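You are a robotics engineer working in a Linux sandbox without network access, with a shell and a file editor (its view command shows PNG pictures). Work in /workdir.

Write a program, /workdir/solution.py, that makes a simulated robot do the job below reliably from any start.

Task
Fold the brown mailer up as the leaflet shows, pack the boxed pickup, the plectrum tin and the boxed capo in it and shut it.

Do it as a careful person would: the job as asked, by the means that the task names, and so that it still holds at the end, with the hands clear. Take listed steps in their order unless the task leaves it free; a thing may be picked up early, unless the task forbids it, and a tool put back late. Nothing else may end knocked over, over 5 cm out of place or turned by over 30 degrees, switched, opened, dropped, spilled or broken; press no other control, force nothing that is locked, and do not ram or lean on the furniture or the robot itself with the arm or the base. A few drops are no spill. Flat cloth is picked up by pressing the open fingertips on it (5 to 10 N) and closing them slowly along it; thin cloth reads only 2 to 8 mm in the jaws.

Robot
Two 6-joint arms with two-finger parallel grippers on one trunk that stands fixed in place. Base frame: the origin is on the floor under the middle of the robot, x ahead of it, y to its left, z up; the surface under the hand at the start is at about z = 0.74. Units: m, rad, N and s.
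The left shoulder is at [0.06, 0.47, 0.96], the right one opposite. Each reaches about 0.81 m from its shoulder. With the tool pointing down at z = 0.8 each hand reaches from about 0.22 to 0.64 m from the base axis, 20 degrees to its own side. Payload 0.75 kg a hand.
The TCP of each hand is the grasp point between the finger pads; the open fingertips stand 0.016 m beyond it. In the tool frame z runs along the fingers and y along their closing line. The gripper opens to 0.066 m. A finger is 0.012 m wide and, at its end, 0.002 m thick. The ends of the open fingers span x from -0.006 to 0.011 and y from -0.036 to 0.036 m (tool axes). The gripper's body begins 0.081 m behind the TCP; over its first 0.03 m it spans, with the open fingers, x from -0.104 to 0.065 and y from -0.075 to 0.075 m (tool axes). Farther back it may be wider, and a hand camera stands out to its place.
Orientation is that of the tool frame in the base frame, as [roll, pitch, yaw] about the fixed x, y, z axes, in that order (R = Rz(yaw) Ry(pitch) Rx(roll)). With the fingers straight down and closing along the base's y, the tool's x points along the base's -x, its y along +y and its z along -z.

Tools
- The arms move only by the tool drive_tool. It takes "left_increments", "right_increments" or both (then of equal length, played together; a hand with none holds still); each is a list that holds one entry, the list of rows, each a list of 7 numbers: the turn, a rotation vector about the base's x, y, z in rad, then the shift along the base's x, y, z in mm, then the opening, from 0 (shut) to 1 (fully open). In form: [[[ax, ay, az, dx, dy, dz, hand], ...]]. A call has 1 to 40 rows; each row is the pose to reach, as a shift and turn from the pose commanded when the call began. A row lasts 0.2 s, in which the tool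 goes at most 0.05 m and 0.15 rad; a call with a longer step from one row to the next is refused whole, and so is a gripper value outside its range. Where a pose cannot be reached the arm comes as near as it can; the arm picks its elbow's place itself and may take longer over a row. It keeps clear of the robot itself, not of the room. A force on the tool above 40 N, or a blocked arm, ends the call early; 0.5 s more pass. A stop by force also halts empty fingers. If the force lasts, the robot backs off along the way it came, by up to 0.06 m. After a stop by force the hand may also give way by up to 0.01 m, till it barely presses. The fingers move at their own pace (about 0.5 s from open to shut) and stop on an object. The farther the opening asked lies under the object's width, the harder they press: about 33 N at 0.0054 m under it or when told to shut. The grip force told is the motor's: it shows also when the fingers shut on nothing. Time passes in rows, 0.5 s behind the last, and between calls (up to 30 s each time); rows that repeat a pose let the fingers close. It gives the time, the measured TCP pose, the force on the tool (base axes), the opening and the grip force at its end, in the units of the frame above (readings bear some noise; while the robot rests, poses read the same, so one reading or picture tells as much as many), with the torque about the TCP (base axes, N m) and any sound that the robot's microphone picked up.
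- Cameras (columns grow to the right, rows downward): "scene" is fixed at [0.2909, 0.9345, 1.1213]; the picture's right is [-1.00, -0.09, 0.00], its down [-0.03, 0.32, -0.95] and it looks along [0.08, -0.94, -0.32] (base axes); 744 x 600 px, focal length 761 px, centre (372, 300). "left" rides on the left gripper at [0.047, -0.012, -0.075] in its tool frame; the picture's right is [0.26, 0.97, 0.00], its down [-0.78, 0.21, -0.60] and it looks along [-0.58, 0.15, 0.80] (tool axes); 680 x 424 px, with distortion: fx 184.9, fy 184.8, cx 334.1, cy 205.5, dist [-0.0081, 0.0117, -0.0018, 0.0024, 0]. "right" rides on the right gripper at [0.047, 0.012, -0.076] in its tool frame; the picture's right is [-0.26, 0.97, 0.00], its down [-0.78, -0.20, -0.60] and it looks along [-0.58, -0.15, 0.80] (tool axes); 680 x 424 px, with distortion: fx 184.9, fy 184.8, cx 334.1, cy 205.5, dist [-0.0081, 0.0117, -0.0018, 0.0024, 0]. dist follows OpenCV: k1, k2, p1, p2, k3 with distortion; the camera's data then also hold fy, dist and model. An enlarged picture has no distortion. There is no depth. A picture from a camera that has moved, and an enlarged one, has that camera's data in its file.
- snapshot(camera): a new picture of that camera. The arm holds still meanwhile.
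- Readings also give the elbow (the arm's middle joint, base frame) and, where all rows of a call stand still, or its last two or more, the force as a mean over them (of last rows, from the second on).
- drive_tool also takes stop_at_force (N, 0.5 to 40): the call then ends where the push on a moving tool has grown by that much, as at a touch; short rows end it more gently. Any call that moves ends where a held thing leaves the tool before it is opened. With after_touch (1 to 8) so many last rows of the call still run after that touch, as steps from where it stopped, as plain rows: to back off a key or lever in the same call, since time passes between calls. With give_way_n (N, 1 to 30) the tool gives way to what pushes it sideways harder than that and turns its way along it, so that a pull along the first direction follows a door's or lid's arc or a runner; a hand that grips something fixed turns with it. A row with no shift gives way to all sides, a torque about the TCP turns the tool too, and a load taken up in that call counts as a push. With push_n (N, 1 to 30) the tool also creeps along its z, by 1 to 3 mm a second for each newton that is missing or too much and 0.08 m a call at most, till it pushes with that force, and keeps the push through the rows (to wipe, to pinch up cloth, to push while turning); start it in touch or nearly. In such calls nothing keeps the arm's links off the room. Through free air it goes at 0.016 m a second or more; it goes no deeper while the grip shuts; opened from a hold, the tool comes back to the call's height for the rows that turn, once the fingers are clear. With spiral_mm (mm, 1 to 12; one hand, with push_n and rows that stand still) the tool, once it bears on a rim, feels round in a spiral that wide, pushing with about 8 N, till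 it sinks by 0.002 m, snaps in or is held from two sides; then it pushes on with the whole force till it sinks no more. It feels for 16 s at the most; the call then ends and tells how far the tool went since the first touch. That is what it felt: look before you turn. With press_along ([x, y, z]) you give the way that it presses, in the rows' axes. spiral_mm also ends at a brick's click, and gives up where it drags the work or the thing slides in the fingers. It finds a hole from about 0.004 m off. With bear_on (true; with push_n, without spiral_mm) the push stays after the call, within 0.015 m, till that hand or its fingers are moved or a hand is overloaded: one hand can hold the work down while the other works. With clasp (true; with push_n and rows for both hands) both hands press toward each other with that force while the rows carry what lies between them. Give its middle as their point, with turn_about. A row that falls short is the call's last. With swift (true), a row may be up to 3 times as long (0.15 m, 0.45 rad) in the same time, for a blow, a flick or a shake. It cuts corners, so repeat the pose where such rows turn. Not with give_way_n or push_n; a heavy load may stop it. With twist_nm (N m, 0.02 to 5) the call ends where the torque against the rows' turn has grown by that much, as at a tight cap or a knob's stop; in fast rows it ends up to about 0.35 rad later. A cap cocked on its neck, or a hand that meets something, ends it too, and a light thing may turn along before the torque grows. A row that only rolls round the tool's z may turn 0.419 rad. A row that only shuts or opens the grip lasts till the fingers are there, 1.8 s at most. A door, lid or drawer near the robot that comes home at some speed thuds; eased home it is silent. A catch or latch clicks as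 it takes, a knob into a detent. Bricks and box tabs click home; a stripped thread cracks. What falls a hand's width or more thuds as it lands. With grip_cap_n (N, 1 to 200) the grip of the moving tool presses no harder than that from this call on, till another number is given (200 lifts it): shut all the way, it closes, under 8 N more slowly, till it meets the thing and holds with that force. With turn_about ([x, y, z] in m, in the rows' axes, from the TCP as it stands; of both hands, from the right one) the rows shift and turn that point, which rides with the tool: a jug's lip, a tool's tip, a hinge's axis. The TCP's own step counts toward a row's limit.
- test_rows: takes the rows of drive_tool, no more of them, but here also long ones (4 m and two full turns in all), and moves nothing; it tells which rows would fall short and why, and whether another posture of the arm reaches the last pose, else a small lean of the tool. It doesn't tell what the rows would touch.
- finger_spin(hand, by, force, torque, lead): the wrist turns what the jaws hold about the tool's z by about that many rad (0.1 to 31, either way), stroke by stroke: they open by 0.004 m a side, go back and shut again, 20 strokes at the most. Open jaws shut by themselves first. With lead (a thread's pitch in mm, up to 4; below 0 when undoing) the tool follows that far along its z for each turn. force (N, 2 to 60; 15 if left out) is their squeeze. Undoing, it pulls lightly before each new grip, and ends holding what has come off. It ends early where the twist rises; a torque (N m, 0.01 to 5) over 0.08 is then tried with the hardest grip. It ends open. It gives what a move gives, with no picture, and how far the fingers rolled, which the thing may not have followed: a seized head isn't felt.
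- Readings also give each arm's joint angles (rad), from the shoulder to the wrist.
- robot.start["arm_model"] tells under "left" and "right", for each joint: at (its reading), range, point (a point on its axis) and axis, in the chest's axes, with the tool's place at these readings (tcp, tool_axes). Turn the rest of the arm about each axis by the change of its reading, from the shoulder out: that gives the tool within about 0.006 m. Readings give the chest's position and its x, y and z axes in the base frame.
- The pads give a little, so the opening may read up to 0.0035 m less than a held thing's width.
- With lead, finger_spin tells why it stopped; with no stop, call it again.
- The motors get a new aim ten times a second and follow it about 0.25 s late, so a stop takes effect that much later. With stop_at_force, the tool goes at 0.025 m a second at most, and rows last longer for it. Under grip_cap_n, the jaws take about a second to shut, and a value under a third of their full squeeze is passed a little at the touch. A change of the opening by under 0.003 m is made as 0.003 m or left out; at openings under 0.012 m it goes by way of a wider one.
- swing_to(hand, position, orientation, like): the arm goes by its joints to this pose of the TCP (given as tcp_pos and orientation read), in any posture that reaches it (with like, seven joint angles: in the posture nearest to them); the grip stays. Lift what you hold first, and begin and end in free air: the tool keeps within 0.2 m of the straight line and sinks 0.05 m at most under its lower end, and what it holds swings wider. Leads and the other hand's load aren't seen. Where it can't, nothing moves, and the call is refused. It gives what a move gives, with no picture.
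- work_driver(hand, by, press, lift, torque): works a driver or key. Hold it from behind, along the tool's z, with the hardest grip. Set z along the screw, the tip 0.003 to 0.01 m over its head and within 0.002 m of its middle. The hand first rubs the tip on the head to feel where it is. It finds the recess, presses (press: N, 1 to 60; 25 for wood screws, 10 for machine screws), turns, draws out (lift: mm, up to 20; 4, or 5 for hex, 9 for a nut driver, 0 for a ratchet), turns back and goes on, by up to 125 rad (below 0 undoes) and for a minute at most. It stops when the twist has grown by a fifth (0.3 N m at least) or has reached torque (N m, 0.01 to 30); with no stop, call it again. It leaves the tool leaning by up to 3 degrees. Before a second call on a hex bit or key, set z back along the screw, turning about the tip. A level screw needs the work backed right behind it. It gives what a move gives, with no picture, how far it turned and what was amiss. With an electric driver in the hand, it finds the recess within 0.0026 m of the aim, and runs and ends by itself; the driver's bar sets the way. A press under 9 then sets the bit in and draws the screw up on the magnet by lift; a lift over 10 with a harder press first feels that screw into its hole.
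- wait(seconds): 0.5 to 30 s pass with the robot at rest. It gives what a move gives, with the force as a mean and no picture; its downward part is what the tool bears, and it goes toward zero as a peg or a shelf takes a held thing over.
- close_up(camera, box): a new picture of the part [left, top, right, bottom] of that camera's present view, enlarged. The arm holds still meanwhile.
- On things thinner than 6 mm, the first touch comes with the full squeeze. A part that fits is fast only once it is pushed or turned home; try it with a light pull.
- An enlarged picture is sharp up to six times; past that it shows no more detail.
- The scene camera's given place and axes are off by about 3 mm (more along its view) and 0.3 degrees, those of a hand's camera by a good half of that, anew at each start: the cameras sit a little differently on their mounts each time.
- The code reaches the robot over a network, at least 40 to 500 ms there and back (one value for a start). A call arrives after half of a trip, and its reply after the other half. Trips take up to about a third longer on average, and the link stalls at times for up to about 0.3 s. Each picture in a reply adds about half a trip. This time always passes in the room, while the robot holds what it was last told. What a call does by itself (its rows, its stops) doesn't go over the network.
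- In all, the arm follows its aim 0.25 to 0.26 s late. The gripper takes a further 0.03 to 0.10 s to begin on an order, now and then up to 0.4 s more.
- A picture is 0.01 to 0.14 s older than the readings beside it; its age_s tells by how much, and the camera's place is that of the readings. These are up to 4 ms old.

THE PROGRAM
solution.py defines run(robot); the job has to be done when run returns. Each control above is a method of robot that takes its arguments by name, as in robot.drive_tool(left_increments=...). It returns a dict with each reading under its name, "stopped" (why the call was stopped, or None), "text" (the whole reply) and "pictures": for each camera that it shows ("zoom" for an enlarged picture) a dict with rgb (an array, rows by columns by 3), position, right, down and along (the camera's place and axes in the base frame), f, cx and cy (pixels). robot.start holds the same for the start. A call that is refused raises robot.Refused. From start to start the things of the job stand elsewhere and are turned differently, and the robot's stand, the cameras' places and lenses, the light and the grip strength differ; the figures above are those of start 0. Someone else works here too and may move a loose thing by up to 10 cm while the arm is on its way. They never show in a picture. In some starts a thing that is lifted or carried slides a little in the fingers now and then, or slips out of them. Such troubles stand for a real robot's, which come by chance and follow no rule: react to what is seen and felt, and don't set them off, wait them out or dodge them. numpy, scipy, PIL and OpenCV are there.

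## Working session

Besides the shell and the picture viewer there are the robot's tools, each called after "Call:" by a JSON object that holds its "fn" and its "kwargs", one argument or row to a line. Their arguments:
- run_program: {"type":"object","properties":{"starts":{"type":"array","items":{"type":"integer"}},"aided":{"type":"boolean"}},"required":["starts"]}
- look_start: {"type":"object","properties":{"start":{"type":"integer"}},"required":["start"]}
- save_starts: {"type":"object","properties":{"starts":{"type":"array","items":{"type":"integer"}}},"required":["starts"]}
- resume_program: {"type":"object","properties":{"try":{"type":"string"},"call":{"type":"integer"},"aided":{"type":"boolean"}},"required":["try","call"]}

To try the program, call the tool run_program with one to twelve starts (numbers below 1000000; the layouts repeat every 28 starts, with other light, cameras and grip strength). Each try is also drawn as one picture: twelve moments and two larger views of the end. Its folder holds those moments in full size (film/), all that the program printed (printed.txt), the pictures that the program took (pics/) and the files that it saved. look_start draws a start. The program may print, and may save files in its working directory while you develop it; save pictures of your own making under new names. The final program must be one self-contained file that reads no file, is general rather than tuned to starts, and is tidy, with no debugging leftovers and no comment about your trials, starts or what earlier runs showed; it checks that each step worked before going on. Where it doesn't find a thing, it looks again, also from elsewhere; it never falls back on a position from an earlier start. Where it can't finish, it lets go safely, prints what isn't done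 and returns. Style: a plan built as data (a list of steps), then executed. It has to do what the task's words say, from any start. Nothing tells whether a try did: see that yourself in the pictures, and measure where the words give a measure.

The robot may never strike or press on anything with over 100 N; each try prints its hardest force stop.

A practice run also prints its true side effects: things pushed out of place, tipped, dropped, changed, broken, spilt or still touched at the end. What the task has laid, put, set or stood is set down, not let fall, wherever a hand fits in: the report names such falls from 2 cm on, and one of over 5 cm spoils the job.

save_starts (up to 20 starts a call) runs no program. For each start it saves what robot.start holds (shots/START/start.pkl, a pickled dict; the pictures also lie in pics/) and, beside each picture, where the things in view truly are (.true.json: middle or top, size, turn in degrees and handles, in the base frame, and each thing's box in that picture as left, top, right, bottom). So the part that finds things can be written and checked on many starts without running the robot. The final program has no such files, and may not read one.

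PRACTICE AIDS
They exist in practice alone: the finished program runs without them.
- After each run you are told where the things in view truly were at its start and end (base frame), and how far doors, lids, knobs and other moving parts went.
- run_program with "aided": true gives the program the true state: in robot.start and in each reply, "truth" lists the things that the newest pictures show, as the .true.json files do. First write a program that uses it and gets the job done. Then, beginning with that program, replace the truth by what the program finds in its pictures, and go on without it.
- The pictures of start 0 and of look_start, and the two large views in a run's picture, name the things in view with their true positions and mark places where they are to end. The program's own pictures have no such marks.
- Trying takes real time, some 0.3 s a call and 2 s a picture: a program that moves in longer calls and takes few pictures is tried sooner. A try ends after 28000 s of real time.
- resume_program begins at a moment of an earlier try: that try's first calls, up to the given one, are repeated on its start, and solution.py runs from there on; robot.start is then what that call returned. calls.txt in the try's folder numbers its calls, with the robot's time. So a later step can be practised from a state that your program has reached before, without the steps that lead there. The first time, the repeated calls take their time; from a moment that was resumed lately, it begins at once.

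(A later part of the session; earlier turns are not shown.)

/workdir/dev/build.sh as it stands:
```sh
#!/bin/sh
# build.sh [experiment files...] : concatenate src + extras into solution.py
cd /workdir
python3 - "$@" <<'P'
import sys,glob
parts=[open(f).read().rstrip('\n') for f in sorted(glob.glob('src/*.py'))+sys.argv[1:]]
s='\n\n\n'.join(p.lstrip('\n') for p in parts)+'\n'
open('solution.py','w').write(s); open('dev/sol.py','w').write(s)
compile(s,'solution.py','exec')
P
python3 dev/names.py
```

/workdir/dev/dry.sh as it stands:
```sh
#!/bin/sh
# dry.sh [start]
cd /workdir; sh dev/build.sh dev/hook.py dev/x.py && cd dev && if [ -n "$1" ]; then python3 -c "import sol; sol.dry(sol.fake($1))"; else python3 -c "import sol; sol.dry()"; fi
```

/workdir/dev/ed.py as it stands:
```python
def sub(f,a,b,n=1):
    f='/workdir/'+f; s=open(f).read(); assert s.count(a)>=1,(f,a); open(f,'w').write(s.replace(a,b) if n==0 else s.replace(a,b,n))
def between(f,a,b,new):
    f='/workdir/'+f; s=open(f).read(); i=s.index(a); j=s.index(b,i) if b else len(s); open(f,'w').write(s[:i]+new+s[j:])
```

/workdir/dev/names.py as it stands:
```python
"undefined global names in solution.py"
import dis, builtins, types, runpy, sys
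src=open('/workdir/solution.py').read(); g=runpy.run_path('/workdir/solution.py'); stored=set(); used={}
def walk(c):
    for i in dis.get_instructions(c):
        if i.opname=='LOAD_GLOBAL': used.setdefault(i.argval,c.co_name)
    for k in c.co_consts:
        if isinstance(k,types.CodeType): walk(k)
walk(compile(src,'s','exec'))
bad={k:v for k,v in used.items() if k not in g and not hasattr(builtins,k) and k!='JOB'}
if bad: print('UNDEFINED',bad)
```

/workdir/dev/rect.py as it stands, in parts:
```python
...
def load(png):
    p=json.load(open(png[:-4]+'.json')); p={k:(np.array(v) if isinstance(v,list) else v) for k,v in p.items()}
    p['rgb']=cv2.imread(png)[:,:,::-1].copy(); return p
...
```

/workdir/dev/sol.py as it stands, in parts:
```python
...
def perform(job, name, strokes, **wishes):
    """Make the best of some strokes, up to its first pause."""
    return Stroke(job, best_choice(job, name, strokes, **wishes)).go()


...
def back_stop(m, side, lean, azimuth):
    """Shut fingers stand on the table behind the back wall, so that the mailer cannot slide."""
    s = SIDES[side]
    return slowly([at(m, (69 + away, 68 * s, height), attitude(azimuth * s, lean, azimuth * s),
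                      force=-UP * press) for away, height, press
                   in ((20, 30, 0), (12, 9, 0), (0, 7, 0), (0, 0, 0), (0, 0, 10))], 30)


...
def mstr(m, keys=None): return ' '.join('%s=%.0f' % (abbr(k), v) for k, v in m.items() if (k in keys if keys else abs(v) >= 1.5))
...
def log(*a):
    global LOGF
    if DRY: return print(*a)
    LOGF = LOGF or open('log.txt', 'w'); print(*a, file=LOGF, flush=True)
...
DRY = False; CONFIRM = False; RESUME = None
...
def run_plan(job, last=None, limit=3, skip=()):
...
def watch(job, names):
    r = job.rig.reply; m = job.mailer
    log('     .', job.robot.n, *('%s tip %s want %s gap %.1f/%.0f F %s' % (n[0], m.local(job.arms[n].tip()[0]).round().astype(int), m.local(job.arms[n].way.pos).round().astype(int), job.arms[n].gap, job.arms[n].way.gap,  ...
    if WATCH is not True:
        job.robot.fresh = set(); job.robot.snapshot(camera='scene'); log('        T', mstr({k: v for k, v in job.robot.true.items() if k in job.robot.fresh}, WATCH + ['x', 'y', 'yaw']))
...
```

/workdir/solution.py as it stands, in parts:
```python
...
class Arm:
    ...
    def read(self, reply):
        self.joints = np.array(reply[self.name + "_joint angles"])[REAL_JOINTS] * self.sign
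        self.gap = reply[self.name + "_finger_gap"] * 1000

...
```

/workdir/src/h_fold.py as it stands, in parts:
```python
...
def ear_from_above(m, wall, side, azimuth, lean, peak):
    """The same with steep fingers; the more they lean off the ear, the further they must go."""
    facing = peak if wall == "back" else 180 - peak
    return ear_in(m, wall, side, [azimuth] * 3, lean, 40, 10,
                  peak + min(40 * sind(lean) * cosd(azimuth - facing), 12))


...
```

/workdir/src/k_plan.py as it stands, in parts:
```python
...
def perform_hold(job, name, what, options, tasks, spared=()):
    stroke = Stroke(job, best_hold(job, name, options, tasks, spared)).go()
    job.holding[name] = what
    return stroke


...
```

```bash
cd /workdir; python3 - <<'E'
import sys; sys.path.insert(0,'dev')
from ed import *
between('src/k_plan.py','    perform_hold(job, "right", "table", [back_stop','    perform(job, "left", strokes)','''    perform_hold(job, "right", "table",
                 [back_stop(job.mailer, "right", lean, azimuth)
                  for azimuth in (72, 80, 88, 96) for lean in (42, 35)], [strokes])
''')
E
cat > dev/x.py <<'E'
def experiment(job):
    global ear_in, clear_ears
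    st = job.robot.true; odd = abs(st['y'] - Y101) > 3 if 'y' in st else False
    log('mode', 'late' if odd else 'early', st.get('y'))
    def lifting(job, name, ms): return name == 'left' and ms[0].way.gap == 56.0
    _co2 = carry_on
    def co(job, name, moments):
        global WATCH
        if DRY or not lifting(job, name, moments): return _co2(job, name, moments)
        WATCH = True
        try:
            watch(job, [name])
            for moment in moments[:5]: _co2(job, name, [moment])
            _co2(job, name, moments[5:])
        finally: WATCH = None
    globals()['carry_on'] = co
    _ei = ear_in; _ce = clear_ears; low = [True]
    def ear_in(m, wall, side, az, lean, h, so, peak):
        return _ei(m, wall, side, az, lean, h, so, peak - (low[0] and side == 'left') * (14 if wall == 'back' else 22))
    def clear_ears(job, side, least):
        log('  clear_ears', side, least, mstr(job.mailer), 'T', mstr(job.robot.true))
        if odd and least < 80: return
        low[0] = False
        try: _ce(job, side, least)
        finally: low[0] = side == 'right'
    run_plan(job, last='roll the left side wall over', limit=4)
E
python3 - <<'E'
import json
for s in (101%28,105%28):
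    for t in json.load(open('/workdir/shots/%d/pics/000_scene.true.json'%s))['things']:
        if t['name']=='brown mailer': print(s,t['centre'])
E
```

```text
17 [0.326, 0.037, 0.741]
21 [0.37, 0.291, 0.741]
```

```bash
cd /workdir; sed -i "s/odd = abs(st\['y'\] - Y101) > 3/odd = st['y'] > 150/" dev/x.py; sh dev/dry.sh 17 | tail -32 | cut -c1-150; sh dev/build.sh dev/hook.py dev/x.py
```

```text
    0 left 15 at [-3. 15. 27.] lean 15 az 90 close -0 q345 [-0.3  0.8  1. ]
== before turn the left back ear in x1 t=333
    0 right 15 at [-25. -20.   5.] lean 30 az -121 close 149 q345 [ 0.   0.5 -0. ]
    0 left 13 at [102. 120.  22.] lean 56 az 75 close -15 q345 [-1.   1.4  2.1]
== before turn the right back ear in x1 t=440
    0 left 9 at [-25.  20.   5.] lean 30 az 108 close 18 q345 [-0.9  0.4  1.3]
    0 right 3 at [ 102. -120.   22.] lean 56 az -85 close -175 q345 [ 1.1  1.  -1.8]
== before fold the front wall up and its left ear in x1 t=548
    0 right 12 at [-45. -30.   4.] lean 15 az -95 close -5 q345 [0.1 1.  2.6]
    0 left 10 at [-82. 128.   4.] lean 12 az 149 close 90 q345 [ 0.1  0.4 -0.9]
    0 left 10 at [-106.  109.   19.] lean 48 az 117 close 90 q345 [-2.4  0.7  1.8]
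    0 right 13 at [-78. -30.  36.] lean 35 az -132 close 180 q345 [-0.5  0.4 -0.1]
    0 left 7 at [-53. 141.  43.] lean 12 az 135 close -135 q345 [-0.1  0.5 -2.7]
== before fold the front wall up and its right ear in x1 t=787
    0 left 4 at [-62.  50.  40.] lean 25 az 90 close 180 q345 [-0.6  0.7 -1.6]
    0 right 14 at [ -81. -138.   43.] lean 12 az -135 close -45 q345 [-0.1  0.7 -2.7]
== before lift the right side flap x1 t=927
  clear_ears right 72 front=90 back=92 LFE=68 LBE=76 RFE=81 RBE=81 x=405 y=98 yaw=-4 T x=326 y=37 yaw=18
    0 right -0 at [ -10. -226.   18.] lean 45 az -100 close -80 q345 [1.8 0.6 2. ]
== before roll the right side wall over x1 t=1005
    0 right -2 at [  -5. -226.   18.] lean 44 az -95 close 95 q345 [ 1.6  0.6 -0.9]
== before lift the left side flap x1 t=1088
    0 right 13 at [-25. -95.  42.] lean 25 az 180 close 90 q345 [-0.5  1.1  1.4]
  clear_ears left 77 front=90 back=90 LFE=68 LBE=76 RFE=90 RBE=90 RO=90 RT=90 RI=90 x=345 y=10 T x=326 y=37 yaw=18
    0 left -1 at [-49. 140.  43.] lean 12 az 135 close 45 q345 [ 0.   0.6 -0.1]
    0 left 0 at [ 49. 140.  43.] lean 35 az 160 close -110 q345 [1.4 0.3 1.3]
    0 left 15 at [ -5. 226.  18.] lean 44 az 95 close 85 q345 [-1.4  0.8  1.2]
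== before roll the left side wall over x1 t=1347
    0 left 8 at [ -5. 226.  18.] lean 44 az 95 close 85 q345 [-1.4  0.8  1.2]
== end t=1432
* DONE {} x=326 y=37 yaw=18
cpu 31 s, robot 1432 s
```

```bash
cd /workdir; python3 - <<'E'
import sys; sys.path.insert(0,'dev')
from ed import *
sub('src/h_fold.py','''    facing = peak if wall == "back" else 180 - peak
    return ear_in(m, wall, side, [azimuth] * 3, lean, 40, 10,''','''    facing, height = (peak, 53) if wall == "back" else (180 - peak, 40)
    return ear_in(m, wall, side, [azimuth] * 3, lean, height, 10,''')
E
sh dev/build.sh dev/hook.py dev/x.py; cd dev; python3 feas2.py | tail -6; cd ..; sh dev/build.sh dev/hook.py dev/x.py
```

```text
right front_ears 14#1
right back_ears 7#8
left 0 front_ears 5#1
left 0 back_ears 1#5
left 35 front_ears 5#1
left 35 back_ears 1#5
```

Call:
{"fn": "run_program", "kwargs": {
  "starts": [101,105],
  "aided": true
}}

```text
start 101: the program ran to its end; ended at 1454 s after 439 calls; force stops 0; side effects: none; picture: runs/090_start101/film.png
truly, at the start (base frame, m): brown mailer middle [0.326, 0.037, 0.741], turned -72.0 degrees; boxed pickup middle [0.421, -0.27, 0.758], turned -51.0 degrees; brown mailer inside top [0.33, 0.038, 0.743], turned -72.0 degrees; plectrum tin middle [0.355, -0.317, 0.756], turned -60.0 degrees; boxed capo middle [0.291, -0.363, 0.756], turned -49.0 degrees; brown mailer front wall middle [0.234, 0.008, 0.741], turned to 0.0 degrees (shut 90.0, open 0.0); brown mailer right front ear middle [0.272, -0.109, 0.741], turned to -0.0 degrees (shut 90.0, open 0.0); brown mailer right outer wall middle [0.367, -0.091, 0.741], turned to 0.0 degrees (shut 90.0, open 0.0); brown mailer right wall top middle [0.378, -0.128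, 0.741], turned to 0.0 degrees (shut 90.0, open 0.0); brown mailer back wall middle [0.419, 0.066, 0.741], turned to -0.0 degrees (shut 90.0, open 0.0); order board middle [0.358, -0.315, 0.744], turned -54.0 degrees; brown mailer left front ear middle [0.198, 0.125, 0.741], turned to -0.0 degrees (shut 90.0, open 0.0); brown mailer right back ear middle [0.454, -0.051, 0.741], turned to 0.0 degrees (shut 90.0, open 0.0); brown mailer left outer wall middle [0.286, 0.165, 0.741], turned to 0.0 degrees (shut 90.0, open 0.0); brown mailer right inner wall middle [0.39, -0.164, 0.741], turned to 0.0 degrees (shut 90.0, open 0.0); brown mailer left wall top middle [0.274, 0.202, 0.741], turned to 0.0 degrees (shut 90.0, open 0.0)
truly, at the end (base frame, m): brown mailer middle [0.349, 0.006, 0.741], turned -90.0 degrees; boxed pickup middle [0.424, -0.267, 0.758], turned -55.0 degrees; plectrum tin middle [0.355, -0.317, 0.756], turned -60.0 degrees; boxed capo middle [0.291, -0.363, 0.756], turned -49.0 degrees
truly, parts that move: brown mailer front wall turns from 90 (shut) to 0 (open) degrees: 0 at the start, 0 to 91.7 on the way, 89.2 at the end; brown mailer right front ear turns from 90 (shut) to 0 (open) degrees: -0 at the start, -0 to 145.6 on the way, 89.6 at the end; brown mailer right outer wall turns from 90 (shut) to 0 (open) degrees: 0 at the start, 0 to 90.3 on the way, 89.7 at the end; brown mailer right wall top turns from 90 (shut) to 0 (open) degrees: 0 at the start, 0 to 81.7 on the way, 81.4 at the end; brown mailer back wall turns from 90 (shut) to 0 (open) degrees: -0 at the start, -0 to 150.2 on the way, 89.2 at the end; brown mailer left front ear turns from 90 (shut) to 0 (open) degrees: -0 at the start, -0 to 149 on the way, 89.6 at the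 end; brown mailer right back ear turns from 90 (shut) to 0 (open) degrees: 0 at the start, -37 to 134.4 on the way, 89.5 at the end; brown mailer left outer wall turns from 90 (shut) to 0 (open) degrees: 0 at the start, 0 to 90.4 on the way, 89.7 at the end
* DONE {'lay the blank square': 3} x=349 y=6 front=89 RFE=90 RO=90 RT=81 back=89 LFE=90 RBE=90 LO=90 RI=98 LT=81 LI=98 LBE=90 lid=2

start 105: the program ran to its end; ended at 2032 s after 543 calls; force stops 0; side effects: wj order board was pushed out of place; picture: runs/090_start105/film.png
truly, at the start (base frame, m): brown mailer middle [0.37, 0.291, 0.741], turned -105.0 degrees; boxed pickup middle [0.361, -0.217, 0.758], turned -166.0 degrees; brown mailer inside top [0.374, 0.29, 0.743], turned -105.0 degrees; plectrum tin middle [0.345, -0.136, 0.756], turned -175.0 degrees; boxed capo middle [0.33, -0.06, 0.756], turned -164.0 degrees; brown mailer back wall middle [0.464, 0.265, 0.741], turned to -0.0 degrees (shut 90.0, open 0.0); brown mailer left back ear middle [0.495, 0.383, 0.741], turned to 0.0 degrees (shut 90.0, open 0.0); brown mailer left lid wing middle [0.586, 0.349, 0.741], turned to 0.0 degrees (shut 90.0, open 0.0); brown mailer left outer wall middle [0.406, 0.42, 0.741], turned to 0.0 degrees (shut 90.0, open 0.0); brown mailer lid middle [0.556, 0.24, 0.741], turned to -0.0 degrees (shut 90.0, open 0.0); brown mailer left wall top middle [0.416, 0.457, 0.741], turned to 0.0 degrees (shut 90.0, open 0.0); order board middle [0.346, -0.14, 0.744], turned -169.0 degrees; brown mailer right inner wall middle [0.314, 0.087, 0.741], turned to 0.0 degrees (shut 90.0, open 0.0); brown mailer left inner wall middle [0.426, 0.494, 0.741], turned to 0.0 degrees (shut 90.0, open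 0.0); brown mailer right back ear middle [0.43, 0.147, 0.741], turned to 0.0 degrees (shut 90.0, open 0.0); brown mailer right wall top middle [0.324, 0.124, 0.741], turned to 0.0 degrees (shut 90.0, open 0.0)
truly, at the end (base frame, m): brown mailer middle [0.427, 0.096, 0.741], turned -100.0 degrees; boxed pickup middle [0.392, -0.374, 0.758], turned -166.0 degrees; brown mailer inside top [0.431, 0.095, 0.743], turned -100.0 degrees; plectrum tin middle [0.376, -0.293, 0.756], turned -175.0 degrees; boxed capo middle [0.361, -0.217, 0.756], turned -164.0 degrees
truly, parts that move: brown mailer back wall turns from 90 (shut) to 0 (open) degrees: -0 at the start, -0 to 154.7 on the way, 84.2 at the end; brown mailer left back ear turns from 90 (shut) to 0 (open) degrees: 0 at the start, -54.5 to 126.9 on the way, 73.8 at the end; brown mailer left lid wing turns from 90 (shut) to 0 (open) degrees: 0 at the start, 0 to 0 on the way, 0 at the end; brown mailer left outer wall turns from 90 (shut) to 0 (open) degrees: 0 at the start, 0 to 5.2 on the way, 0 at the end; brown mailer lid turns from 90 (shut) to 0 (open) degrees: -0 at the start, -0 to 15.8 on the way, 2.1 at the end; brown mailer left wall top turns from 90 (shut) to 0 (open) degrees: 0 at the start, 0 to 0.7 on the way, 0.4 at the end; brown mailer right inner wall turns from 90 (shut) to 0 (open) degrees: 0 at the start, 0 to 128.1 on the way, 77 at the end; brown mailer left inner wall turns from 90 (shut) to 0 (open) degrees: 0 at the start, 0 to 0.7 on the way, 0.5 at the end
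turn the right back ear in: no room for the left hand to hold the mailer
lay the blank square: the blank is out of reach
roll the right side wall over: gave up: roll the right side wall over
* gave up: roll the right side wall over {'lay the blank square': 3, 'turn the right back ear in': 2, 'roll the right side wall over': 5} x=427 y=96 yaw=-10 back=89 LBE=74 lid=2 RI=77 RBE=86 RT=32 RFE=88 RO=49 front=88 LFE=69
```

```bash
cd /workdir; sed -n '/before turn the left back ear/,$p' runs/090_start101/log.txt | grep -v "^ *\. .*gap [0-9.]*/\(0\|15\|18\) " | cut -c1-175
```

```text
== CP 167 before turn the left back ear in x1 t=488
    167 right 15 at [-25. -20.   5.] lean 30 az -118 close 152 q345 [ 0.1  0.5 -0.1]
    171 left 13 at [ 90. 133.  22.] lean 56 az 80 close -10 q345 [-1.   1.3  2.1]
  look 189 v3 a0.79 back=84 LBE=67 RBE=-22 x=405 y=94 yaw=-2 moved [ 0 -3  1]
== CP 189 before turn the right back ear in x1 t=577
    189 left 8 at [-25.  20.   5.] lean 30 az 109 close 19 q345 [-0.9  0.3  1.3]
    193 right 2 at [  94. -131.   22.] lean 56 az -79 close -169 q345 [-1.9 -1.1  1.1]
  look 215 v3 a0.78 back=81 LBE=68 RBE=78 x=405 y=95 yaw=-2 moved [-1  1  0]
== CP 215 before fold the front wall up and its left ear in x1 t=688
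    215 right 13 at [-45. -30.   5.] lean 30 az -67 close 23 q345 [0.6 0.9 1.7]
    219 left 15 at [-82. 128.   3.] lean 6 az 90 close 90 q345 [-0.1  0.6 -0.6]
     . 222 l tip [-84 130  26] want [-82 128  28] gap 55.8/56 F [-6  5  3]
     . 223 l tip [-82 129   7] want [-82 128   9] gap 55.8/56 F [0 0 4] r tip [-48 -28   4] want [-45 -30   5] gap 24.5/24 F [ 7  8 14]
     . 224 l tip [-82 129   2] want [-82 128   3] gap 55.8/56 F [ 0  1 13] r tip [-48 -28   4] want [-45 -30   5] gap 24.5/24 F [ 7  7 14]
     . 225 l tip [-82 122   2] want [-82 122   3] gap 58.7/56 F [-10  18  18] r tip [-47 -28   5] want [-45 -30   5] gap 24.5/24 F [ 1 -4 16]
     . 226 l tip [-82 122   2] want [-82 122   3] gap 59.0/56 F [-7 16 15] r tip [-47 -29   5] want [-45 -30   5] gap 24.5/24 F [ 3 -6 17]
     . 227 l tip [-82 122   4] want [-82 122   7] gap 58.3/56 F [-5 14 -4] r tip [-47 -29   4] want [-45 -30   5] gap 24.5/24 F [ 2 -6 18]
     . 228 l tip [-81 129  39] want [-82 128  41] gap 56.5/56 F [ 1 -1 -7] r tip [-48 -30   4] want [-45 -30   5] gap 24.5/24 F [-1 -1 17]
  look 235 v3 a0.84 LFE=17 x=408 y=95 yaw=-2 moved [3 0 0]
    235 left 10 at [-106.  109.   19.] lean 48 az 117 close 90 q345 [-2.3  0.7  1.7]
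  look 248 v3 a0.59 front=64 LFE=36 x=408 y=93 yaw=-4 moved [ 0 -2 -1] OFF x 408/412
    248 right 15 at [-78. -15.  36.] lean 35 az -133 close 180 q345 [-0.5  0.5  0. ]
  look 262 v3 a0.82 front=89 LFE=21 RFE=0 x=415 y=95 yaw=-4 moved [10 -3  0]
    262 left 14 at [-65. 141.  43.] lean 12 az 90 close 180 q345 [-0.3  0.7 -1.8]
  look 277 v3 a0.77 back=81 LFE=69 x=415 y=94 yaw=-4 moved [ 0 -1  1]
== CP 277 before fold the front wall up and its right ear in x1 t=883
    277 left 4 at [-63.  15.  40.] lean 45 az 92 close -180 q345 [-1.3  0.7 -1. ]
  look 291 v3 a0.79 front=90 LFE=69 RFE=-1 x=405 y=98 yaw=-4 moved [0 0 0]
    291 right 14 at [ -82. -138.   43.] lean 12 az -90 close -0 q345 [0.2 0.7 2.4]
  look 306 v3 a0.76 back=81 RFE=87 x=406 y=105 yaw=-3 moved [1 7 1]
== CP 306 before lift the right side flap x1 t=994
  clear_ears right 72 front=89 back=81 lid=2 LFE=69 LBE=68 LW=-2 RFE=87 RBE=79 x=406 y=105 yaw=-3 T x=409 y=104 yaw=-2 front=88 RFE=87 back=81 LFE=68 RBE=80 LBE=68 lid=2
    306 right -2 at [  -5. -226.   18.] lean 44 az -95 close 95 q345 [ 1.6  0.6 -0.9]
  look 322 v3 a0.76 back=78 RO=22 x=411 y=105 yaw=-3 moved [5 0 0]
== CP 322 before roll the right side wall over x1 t=1047
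    322 right 15 at [  90. -124.  142.] lean 70 az -86 close 0 q345 [1.6 1.1 1.1]
  look 335 v3 a0.83 back=90 x=413 y=106 yaw=-3 moved [2 1 0]
    335 right -3 at [ -10. -226.   18.] lean 45 az -100 close 100 q345 [ 1.8  0.6 -1.1]
  HEARD 343 click, click
  look 356 v3 a0.75 LFE=69 LBE=67 RO=90 RI=90 x=413 y=103 yaw=-2 moved [ 0 -4  1]
== CP 356 before lift the left side flap x1 t=1167
    356 right 12 at [-25. -95.  42.] lean 25 az 180 close 90 q345 [-0.4  1.1  1.3]
  look 369 v3 a0.83 x=347 y=8 yaw=-1 moved [ 2 -2 -1]
  clear_ears left 77 front=90 back=90 LFE=68 LBE=67 LW=-3 RFE=90 RBE=90 RO=90 RT=90 RI=90 x=347 y=8 T x=348 y=8 front=89 RFE=90 RO=90 RT=82 back=88 LFE=68 RBE=90 RI=99 LBE=68 
    369 left -0 at [-49. 140.  43.] lean 12 az 135 close 45 q345 [ 0.   0.5 -0.2]
  look 384 v3 a0.76 LFE=92 x=347 y=8 yaw=-0 moved [ 0 -1  0]
    384 left -1 at [ 49. 140.  56.] lean 35 az 160 close -110 q345 [1.3 0.3 1.3]
  look 399 v3 a0.81 LBE=94 x=347 y=7 yaw=-0 moved [0 0 0]
    399 left 15 at [ -5. 226.  18.] lean 44 az 95 close 85 q345 [-1.4  0.7  1. ]
  look 415 v3 a0.80 back=90 LO=22 x=350 y=5 yaw=-1 moved [ 3 -2  0]
== CP 415 before roll the left side wall over x1 t=1379
    415 left 8 at [ -5. 226.  18.] lean 44 az 95 close 85 q345 [-1.4  0.7  1. ]
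  HEARD 423 click, click
  look 436 v3 a0.64 LO=90 LI=90 RFE=90 RBE=90 x=347 y=5 yaw=-0 moved [-3  0  0]
== CP 439 end t=1454
```

```bash
cd /workdir; sed -n '/before fold the back wall/,$p' runs/090_start105/log.txt | cut -c1-175
```

```text
== CP 93 before fold the back wall up x1 t=247
    93 right 15 at [40.  0.  5.] lean 30 az -140 close -50 q345 [-0.4  0.7 -2.4]
    97 left 14 at [ 82. 128.   4.] lean 12 az 31 close 90 q345 [-0.1  1.  -0.3]
     . 100 l tip [ 82 128  28] want [ 82 128  29] gap 56.2/56 F [2 0 4]
     . 101 l tip [ 81 129   8] want [ 82 128  10] gap 56.2/56 F [ 1 -1  3] r tip [42 -2  5] want [40  0  5] gap 24.1/24 F [ 4 10 16]
     . 102 l tip [ 80 129   4] want [ 82 128   4] gap 56.2/56 F [-2  1 13] r tip [42 -2  6] want [40  0  5] gap 24.1/24 F [ 4 10 15]
     . 103 l tip [ 80 120   4] want [ 82 122   4] gap 58.0/56 F [-8 15 11] r tip [42 -3  5] want [40  0  5] gap 24.1/24 F [ 0 -6 18]
     . 104 l tip [ 81 120   4] want [ 82 122   4] gap 58.0/56 F [-9 15  6] r tip [42 -3  5] want [40  0  5] gap 24.1/24 F [ 1 -5 18]
     . 105 l tip [ 80 119   5] want [ 82 122   8] gap 57.6/56 F [-3 10 -3] r tip [42 -3  5] want [40  0  5] gap 24.1/24 F [ 0 -5 19]
     . 106 l tip [ 80 130  39] want [ 82 128  42] gap 56.2/56 F [ 1  0 -6] r tip [41 -4  5] want [40  0  5] gap 24.1/24 F [ 0  0 15]
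  look 113 v3 a0.83 LBE=4 x=319 y=106 yaw=-3 moved [-1 -3 -1]
    113 left 14 at [ 82. 128.   4.] lean 12 az 31 close 90 q345 [-0.1  1.  -0.3]
     . 116 l tip [ 82 129  29] want [ 82 128  29] gap 56.2/56 F [ 3 -1  4]
     . 117 l tip [ 81 127  10] want [ 82 128  10] gap 56.2/56 F [-1  1  3] r tip [42 -1  5] want [41  3  5] gap 24.1/24 F [ 0  3 16]
     . 118 l tip [ 80 127   3] want [ 82 128   4] gap 56.2/56 F [ 3 -1  9] r tip [42 -1  5] want [41  3  5] gap 24.1/24 F [ 1  3 15]
     . 119 l tip [ 80 119   4] want [ 82 122   4] gap 58.3/56 F [-7 16  7] r tip [42 -2  5] want [41  3  5] gap 24.1/24 F [-1 -5 18]
     . 120 l tip [ 80 119   3] want [ 82 122   4] gap 58.3/56 F [-2 15  5] r tip [42 -2  5] want [41  3  5] gap 24.1/24 F [ 1 -6 19]
     . 121 l tip [ 80 118   5] want [ 82 122   8] gap 58.0/56 F [ 1 11 -4] r tip [42 -2  5] want [41  3  5] gap 24.1/24 F [-1 -5 20]
     . 122 l tip [ 81 129  43] want [ 82 128  42] gap 56.2/56 F [ 4 -3 -4] r tip [42 -2  5] want [41  3  5] gap 24.1/24 F [-2  0 20]
  look 129 v3 a0.76 LBE=36 x=320 y=104 yaw=-4 moved [ 1 -2  0]
    129 left 15 at [106. 109.  20.] lean 50 az 57 close 90 q345 [-0.7  1.4  0.4]
  look 143 v3 a0.77 back=79 LBE=22 x=314 y=103 yaw=-4 moved [-6 -1  0]
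    143 right 7 at [  89. -118.  147.] lean 70 az -86 close 1 q345 [1.7 1.  0.9]
    150 left 15 at [-3. 15. 27.] lean 15 az 90 close -0 q345 [-0.2  0.9  1.1]
  look 171 v3 a0.81 back=92 LBE=-24 RBE=-35 x=399 y=98 yaw=-3 moved [-15   5   2]
== CP 171 before turn the left back ear in x1 t=517
    171 right 15 at [-25. -20.   5.] lean 30 az -117 close 153 q345 [ 0.   0.5 -0. ]
    175 left 12 at [ 93. 130.  22.] lean 56 az 78 close -12 q345 [-0.9  1.3  2.2]
  look 192 v3 a0.87 back=83 LBE=74 RBE=-33 x=398 y=100 yaw=-3 moved [0 2 0]
== CP 192 before turn the right back ear in x1 t=609
    192 left 6 at [-25.  20.   5.] lean 30 az 110 close 20 q345 [-0.9  0.3  1.4]
    196 right -0 at [ 102. -124.   22.] lean 56 az -85 close -175 q345 [-1.9 -0.9  1.2]
  look 218 v3 a0.82 back=85 LBE=76 RBE=76 x=400 y=98 yaw=-3 moved [ 2 -2  0]
== CP 218 before fold the front wall up and its left ear in x1 t=728
    218 right 12 at [-45. -30.   3.] lean 30 az -91 close -91 q345 [ 0.5  0.6 -2.4]
    222 left 9 at [-82. 128.   4.] lean 12 az 149 close 90 q345 [ 0.1  0.4 -0.8]
     . 225 l tip [-83 127  29] want [-82 128  29] gap 55.4/56 F [-1  0  2]
     . 226 l tip [-85 126  10] want [-82 128  10] gap 55.4/56 F [ 1 -1  4] r tip [-46 -32   2] want [-45 -30   3] gap 0.0/0 F [ 5  9 14]
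     . 227 l tip [-88 126   4] want [-82 128   4] gap 55.8/56 F [-2  1 14] r tip [-46 -32   2] want [-45 -30   3] gap 0.0/0 F [ 6  9 14]
     . 228 l tip [-87 121   4] want [-82 122   4] gap 58.3/56 F [-8 20 16] r tip [-47 -34   3] want [-45 -30   3] gap 0.0/0 F [ 6  2 15]
     . 229 l tip [-86 119   4] want [-82 122   4] gap 59.0/56 F [-10  23  18] r tip [-48 -35   2] want [-45 -30   3] gap 0.0/0 F [ 6 -2 16]
     . 230 l tip [-85 119   5] want [-82 122   8] gap 58.3/56 F [-5 18 -4] r tip [-48 -35   2] want [-45 -30   3] gap 0.0/0 F [ 5 -3 17]
     . 231 l tip [-85 127  40] want [-82 128  42] gap 55.8/56 F [-1  1 -7] r tip [-48 -35   3] want [-45 -30   3] gap 0.0/0 F [-4 -7 19]
  look 238 v3 a0.79 LFE=32 x=400 y=96 yaw=-3 moved [ 0 -2  0]
    238 left 8 at [-106.  109.   19.] lean 48 az 117 close 90 q345 [-2.3  0.8  1.8]
  look 251 v3 a0.81 front=62 LFE=34 x=406 y=99 yaw=-5 moved [ 5  3 -2]
    251 right 14 at [-80. -30.  35.] lean 37 az -135 close 180 q345 [-0.7  0.5  0.2]
  look 265 v3 a0.78 front=89 LFE=33 RFE=1 x=410 y=99 yaw=-4 moved [5 1 0]
    265 left 10 at [-55. 141.  43.] lean 12 az 135 close 45 q345 [-0.1  0.6  0.5]
  look 281 v3 a0.86 back=85 LFE=71 x=410 y=97 yaw=-4 moved [ 0 -1  0]
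== CP 281 before fold the front wall up and its right ear in x1 t=954
    281 left 6 at [-62.  30.  40.] lean 35 az 92 close 180 q345 [-0.9  0.7 -1.3]
  look 295 v3 a0.76 front=89 LFE=71 RFE=0 x=408 y=98 yaw=-4 moved [3 0 0]
    295 right 11 at [ -81. -138.   43.] lean 25 az -135 close 135 q345 [-0.4  0.4  0.7]
  look 310 v3 a0.85 back=85 RFE=96 x=409 y=97 yaw=-4 moved [ 1 -1  0]
== CP 310 before lift the right side flap x1 t=1073
  clear_ears right 72 front=87 back=85 lid=3 LFE=71 LBE=74 RFE=96 RBE=77 x=409 y=97 yaw=-4 T x=406 y=98 yaw=-4 back=85 LBE=74 lid=2 RBE=77 RFE=96 front=88 LFE=69
    310 right 0 at [  -5. -226.   18.] lean 44 az -95 close 95 q345 [ 1.6  0.6 -0.9]
  look 325 v3 a0.75 back=81 RO=22 x=410 y=104 yaw=-4 moved [1 7 0]
== CP 325 before roll the right side wall over x1 t=1130
    325 right 15 at [  81. -124.  143.] lean 70 az -87 close 0 q345 [1.6 1.  1.1]
  look 338 v3 a0.79 back=90 x=412 y=103 yaw=-4 moved [ 2 -1  0]
    338 right 0 at [ -10. -226.   18.] lean 45 az -100 close 100 q345 [ 1.7  0.6 -1.1]
  STOP 349 stopped in row 4 (right hand): the held thing left the tool; the commanded pose is now the measured one
  look 375 v5 a0.71 LFE=71 LBE=69 RO=50 RI=69 x=414 y=105 yaw=-3 moved [3 2 1] OFF RBE 90/82
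== CP 375 before roll the right side wall over x2 t=1311
    375 right 15 at [  72. -124.  144.] lean 70 az -87 close 2 q345 [1.6 1.  1. ]
  look 386 v3 a0.78 back=91 x=415 y=105 yaw=-3 moved [0 0 0]
    386 right 1 at [ -13. -109.   58.] lean 35 az -104 close -83 q345 [ 0.7  0.4 -2.9]
  look 425 v8 a0.53 LFE=71 LBE=72 RO=51 RI=63 x=417 y=102 yaw=-3 moved [ 2 -3  0] OFF x 417/413 yaw -3/-5 RFE 29/89 RBE 64/87 RW -24/1
== CP 425 before turn the right back ear in x2 t=1555
  TROUBLE 428 Cramped('no room for the left hand to hold the mailer') 
  look 443 v5 a0.74 front=51 back=83 lid=2 tuck=-1 LFE=69 LBE=75 LW=-1 LO=0 LT=1 LI=2 RFE=88 RBE=79 RW=0 RO=49 RT=41 RI=68 x=432 y=102 yaw=-10 moved [15  0 -7]
== CP 443 before lay the blank square x3 t=1650
  TROUBLE 443 Failed('the blank is out of reach') 
  look 453 v3 a0.78 front=51 back=84 lid=1 tuck=0 LFE=68 LBE=75 LW=-6 LO=0 LT=1 LI=2 RFE=89 RBE=80 RW=0 RO=48 RT=41 RI=70 x=432 y=101 yaw=-10 moved [0 0 0]
== CP 453 before roll the right side wall over x3 t=1696
    453 left 9 at [-86.   0.  31.] lean 57 az 122 close -180 q345 [-2.4  0.8  0.7]
  look 470 v5 a0.78 front=88 LFE=68 RFE=92 x=408 y=98 yaw=-4 moved [3 0 0]
    470 right 15 at [  76. -124.  144.] lean 70 az -87 close 1 q345 [1.6 1.  1. ]
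  look 481 v3 a0.72 back=91 x=409 y=99 yaw=-4 moved [1 1 0] OFF RBE 79/87
    481 right 7 at [ -13. -108.   58.] lean 35 az -105 close -83 q345 [ 0.6  0.4 -2.8]
  look 513 v5 a0.77 LFE=68 LBE=74 RO=49 RI=70 x=411 y=97 yaw=-3 moved [ 2 -2  1]
== CP 513 before roll the right side wall over x4 t=1914
    513 right 7 at [   3. -112.   59.] lean 35 az -105 close -119 q345 [ 0.7  0.4 -2.4]
  look 539 v3 a0.73 LFE=68 LBE=74 RO=47 RI=69 x=411 y=99 yaw=-4 moved [ 0  2 -1]
== CP 543 end t=2032
```

```bash
cd /workdir; ls -la --time-style=full-iso runs/090_start10[15]/{log.txt,solution.py,printed.txt,cp_93.pkl} 2>/dev/null | awk '{print $7,$9}'; ls -la --time-style=full-iso runs/089_start10*/printed.txt | awk '{print $7,$9}'; python3 - <<'E'
import re,glob
for f in sorted(glob.glob('runs/08[2-8]_start*/log.txt')+glob.glob('runs/09*_start*/log.txt')):
    T=open(f).read(); out=[]
    for part in T.split('== CP')[1:]:
        h=part.split('\n')[0]
        if 'roll the' in h:
            side=h.split('roll the ')[1][0]; n=[int(x) for x in re.findall(r'HEARD (\d+)',part)]; c0=int(h.split()[0])
            st=re.findall(r'^    (\d+) \w+ -?\d+ at \[(.*?)\] lean (\d+) az (-?\d+) close (-?\d+)',part,re.M)[-1]
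            out.append('%s[u%s c%s]%s%s'%(side,st[1].split()[0].strip('.'),st[4],'+%d'%(n[-1]-int(st[0])) if n else ' FAIL','S' if 'STOP' in part else ''))
    e=re.findall(r'RFE=(\d+) x',T); b=re.findall(r'RBE=(\d+) x',T)
    print(f[5:-8],'RFE',e[-1:] ,'RBE',b[:1],' '.join(out))
E
```

```text
16:19:08.599242917 runs/090_start101/log.txt
16:19:08.599242917 runs/090_start101/printed.txt
15:23:08.595231804 runs/090_start101/solution.py
15:30:04.745019838 runs/090_start105/cp_93.pkl
16:47:54.586345848 runs/090_start105/log.txt
16:47:54.586345848 runs/090_start105/printed.txt
15:23:07.016321439 runs/090_start105/solution.py
15:05:31.569420218 runs/089_start100/printed.txt
14:46:41.240699897 runs/089_start101/printed.txt
15:10:49.914607428 runs/089_start102/printed.txt
15:12:49.868626713 runs/089_start103/printed.txt
15:06:17.876459879 runs/089_start104/printed.txt
15:09:20.414611447 runs/089_start105/printed.txt
082_start68 RFE ['92'] RBE ['78'] r[u-10 c100]+10 l[u-5 c85]+11
082_start70 RFE ['86'] RBE ['80'] r[u-10 c100]+11 l[u-5 c85]+8
082_start71 RFE ['88'] RBE ['80'] r[u-10 c100]+10 l[u-5 c85]+11
082_start73 RFE ['84'] RBE ['76'] r[u-10 c100]+10 l[u-5 c85]+11
082_start74 RFE ['85'] RBE ['74'] r[u-5 c95]+34 l[u-5 c85]+11
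082_start76 RFE ['90'] RBE ['82'] r[u-10 c100]+9 l[u-5 c85]+10
083_start77 RFE ['89'] RBE ['81'] r[u-10 c100]+11 l[u-5 c85]+10
083_start79 RFE ['88'] RBE ['79'] r[u-10 c100]+11 l[u-5 c85]+11
083_start80 RFE ['84'] RBE ['79'] r[u-10 c100]+8 l[u-5 c85]+9
083_start82 RFE ['86'] RBE ['79'] r[u-10 c100]+11 l[u-5 c85]+11
083_start84 RFE ['90'] RBE ['81'] r[u-10 c100]+10 l[u-5 c85]+11
083_start87 RFE ['92'] RBE ['78'] r[u-10 c100]+11 l[u-10 c80]+11
083_start91 RFE ['90'] RBE ['82'] r[u-10 c100]+11 l[u-5 c85]+9
083_start96 RFE ['94'] RBE ['80'] r[u-10 c100]+11 l[u-5 c85]+9
086_start85 RFE ['91'] RBE ['77'] r[u-10 c100]+9 l[u-5 c85]+8
086_start86 RFE ['93'] RBE ['81'] r[u-10 c100]+9 l[u-5 c85]+8
086_start88 RFE ['89'] RBE ['79'] r[u-10 c100]+9 l[u-5 c85]+8
086_start89 RFE ['89'] RBE ['78'] r[u-10 c100]+8 l[u-5 c85]+8
086_start90 RFE ['87'] RBE ['81'] r[u-10 c100]+8 l[u-5 c85]+9
086_start93 RFE ['86'] RBE ['79'] r[u-5 c95]+9 l[u-5 c85]+8
087_start66 RFE ['87'] RBE ['81'] r[u-10 c100]+9 l[u-5 c85]+9
087_start92 RFE ['94'] RBE ['85'] r[u-10 c100]+9 l[u-5 c85]+8
087_start94 RFE ['78'] RBE ['81'] r[u-10 c100]+8 l[u-5 c85]+8
087_start95 RFE ['83'] RBE ['79'] r[u-10 c100]+9 l[u-5 c85]+8
087_start97 RFE ['83'] RBE ['80'] r[u-10 c100]+8 l[u-5 c85]+8
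087_start99 RFE ['94'] RBE ['75'] r[u-10 c100]+9 l[u-5 c85]+9
088_start94 RFE ['90'] RBE ['81'] r[u-10 c100]+8 l[u-5 c85]+7
088_start95 RFE ['89'] RBE ['83'] r[u-10 c100]+7 l[u-10 c80]+7
088_start97 RFE ['85'] RBE ['78'] r[u-10 c100]+8 l[u-5 c85]+7
088_start99 RFE ['88'] RBE ['78'] r[u-10 c100]+9 l[u-5 c85]+7
090_start101 RFE ['87'] RBE ['78'] r[u-10 c100]+8 l[u-5 c85]+8
090_start105 RFE ['92'] RBE ['76'] r[u-10 c100] FAILS r[u-13 c-83] FAIL r[u-13 c-83] FAIL r[u3 c-119] FAIL
```

```bash
cd /workdir; sed -n '338,375p' runs/090_start105/calls.txt | awk '{printf "%s:%s:%s ", $1,$2,substr($4,1,2)}'; echo; sed -n '386,412p' runs/090_start105/calls.txt | awk '{printf "%s:%s:%s ", $1,$2,substr($4,1,2)}'; ls runs/090_start105/film; ls runs/090_start105/pics/*.png | sed 's/.*\///; s/.png//' | awk -F_ '$1>340' | tr '\n' ' '; cat dev/obs.py
```

```text
338:1178.8:dr 339:1185.5:dr 340:1186.6:dr 341:1186.9:sn 342:1188.6:dr 343:1190.6:dr 344:1199.4:dr 345:1206.8:dr 346:1209.0:dr 347:1213.6:dr 348:1217.9:dr 349:1219.8:dr 350:1221.9:dr 351:1224.1:dr 352:1229.1:dr 353:1232.8:dr 354:1236.0:dr 355:1238.1:dr 356:1243.1:dr 357:1246.7:dr 358:1250.7:dr 359:1251.8:dr 360:1257.2:dr 361:1258.5:dr 362:1265.1:dr 363:1271.8:dr 364:1272.9:sw 365:1273.2:sn 366:1279.8:dr 367:1280.1:sn 368:1286.8:dr 369:1287.0:sn 370:1292.1:dr 371:1301.1:dr 372:1301.3:sn 373:1306.5:dr 374:1306.8:sn 375:1310.7:dr 
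386:1375.2:dr 387:1383.7:dr 388:1384.8:dr 389:1385.1:sn 390:1393.8:dr 391:1396.0:dr 392:1400.6:dr 393:1403.9:dr 394:1407.1:dr 395:1409.3:dr 396:1414.3:dr 397:1418.1:dr 398:1421.3:dr 399:1423.5:dr 400:1428.5:dr 401:1432.3:dr 402:1436.5:dr 403:1437.7:dr 404:1443.0:dr 405:1444.2:dr 406:1450.9:dr 407:1458.8:dr 408:1459.1:sn 409:1466.6:dr 410:1466.8:sn 411:1473.6:dr 412:1473.9:sn 00_0s.png
01_52s.png
02_110s.png
03_187s.png
04_304s.png
05_493s.png
06_695s.png
07_977s.png
08_1209s.png
09_1496s.png
10_1770s.png
11_2032s.png
342_right 344_right 348_right 356_right 358_right 360_right 363_right 372_right 374_right 376_right 380_right 385_right 387_right 390_right 394_right 420_right 422_right 424_right 427_right 429_right 434_right 437_right 439_right 441_right 445_right 465_right 467_right 469_right 473_right 475_right 478_right 480_right 482_right 491_left 494_right 496_right 499_left 501_left 506_left 509_left 512_right 516_left 520_right 522_right 524_right 527_right 529_right 533_right 537_right 539_right 541_right 545_right 565_right 567_right 569_right 572_right 574_right 577_right 597_right 599_right 601_right 606_scene import sys,glob,pickle; sys.path.insert(0,'/workdir/dev')
from sol import *
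def show(run,a=0,b=9999):
    for f in sorted(glob.glob(f'/workdir/runs/{run}/obs_*.pkl')):
        n=int(f[-8:-4])
        if a<=n<=b:
            d=pickle.load(open(f,'rb')); print(n,d['kind'],''.join(v['name'][0] for v in d['views']),mstr({k:v for k,v in d['true'].items() if k in d['fresh']}))
if __name__=='__main__': show(sys.argv[1],*map(int,sys.argv[2:]))
def load(run,n):
    d=pickle.load(open(f'/workdir/runs/{run}/obs_{n:04d}.pkl','rb'))
    st=pickle.load(open(sorted(glob.glob(f'/workdir/runs/{run}/cp_*.pkl'))[0],'rb'))['pics']
    arms={k:Arm(k,st) for k in SIDES}
    for k,a in arms.items(): View(st['pictures'][k],a); a.offset,a.camera_shift=d['calib'][k]
    V=[]
    for r in d['views']:
        a=arms[r['name']]; a.joints=r['joints']; a.gap=r['gap']; p=dict(r['picture']); p['rgb']=cv2.imdecode(p['rgb'],1)
        V.append(View(p,a,r['hidden'])); V[-1].raw=p['rgb']
    d['V']=V; d['arms']=arms; d['prior']=Mailer(d['prior']); t=d['true']
    d['T']=d['prior'].but({k:t[k] for k in CREASES if k in d['fresh']}).but({k:t[k]+(d['gauge'] or {}).get(k,0) for k in PLACE if k in d['fresh']})
    return d
def draw(v,*ms,gamma=.7):
    im=np.ascontiguousarray((255*(v.raw/255.)**gamma).astype(np.uint8)[:,:,::-1])
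    for m,c in zip(ms,((0,255,0),(0,0,255),(255,255,0))):
        pan,pts=v.edges(m)[:2]
        for p in v.project(carry(m.frames(),pan,pts)): cv2.circle(im,tuple(np.int32(p.round())),1,c,-1)
    return im
def sheet(ims,cols=3,out='/workdir/dev/m.png'):
    ims=ims+[ims[0]*0]*(-len(ims)%cols); cv2.imwrite(out,np.vstack([np.hstack(ims[i:i+cols]) for i in range(0,len(ims),cols)]))
```

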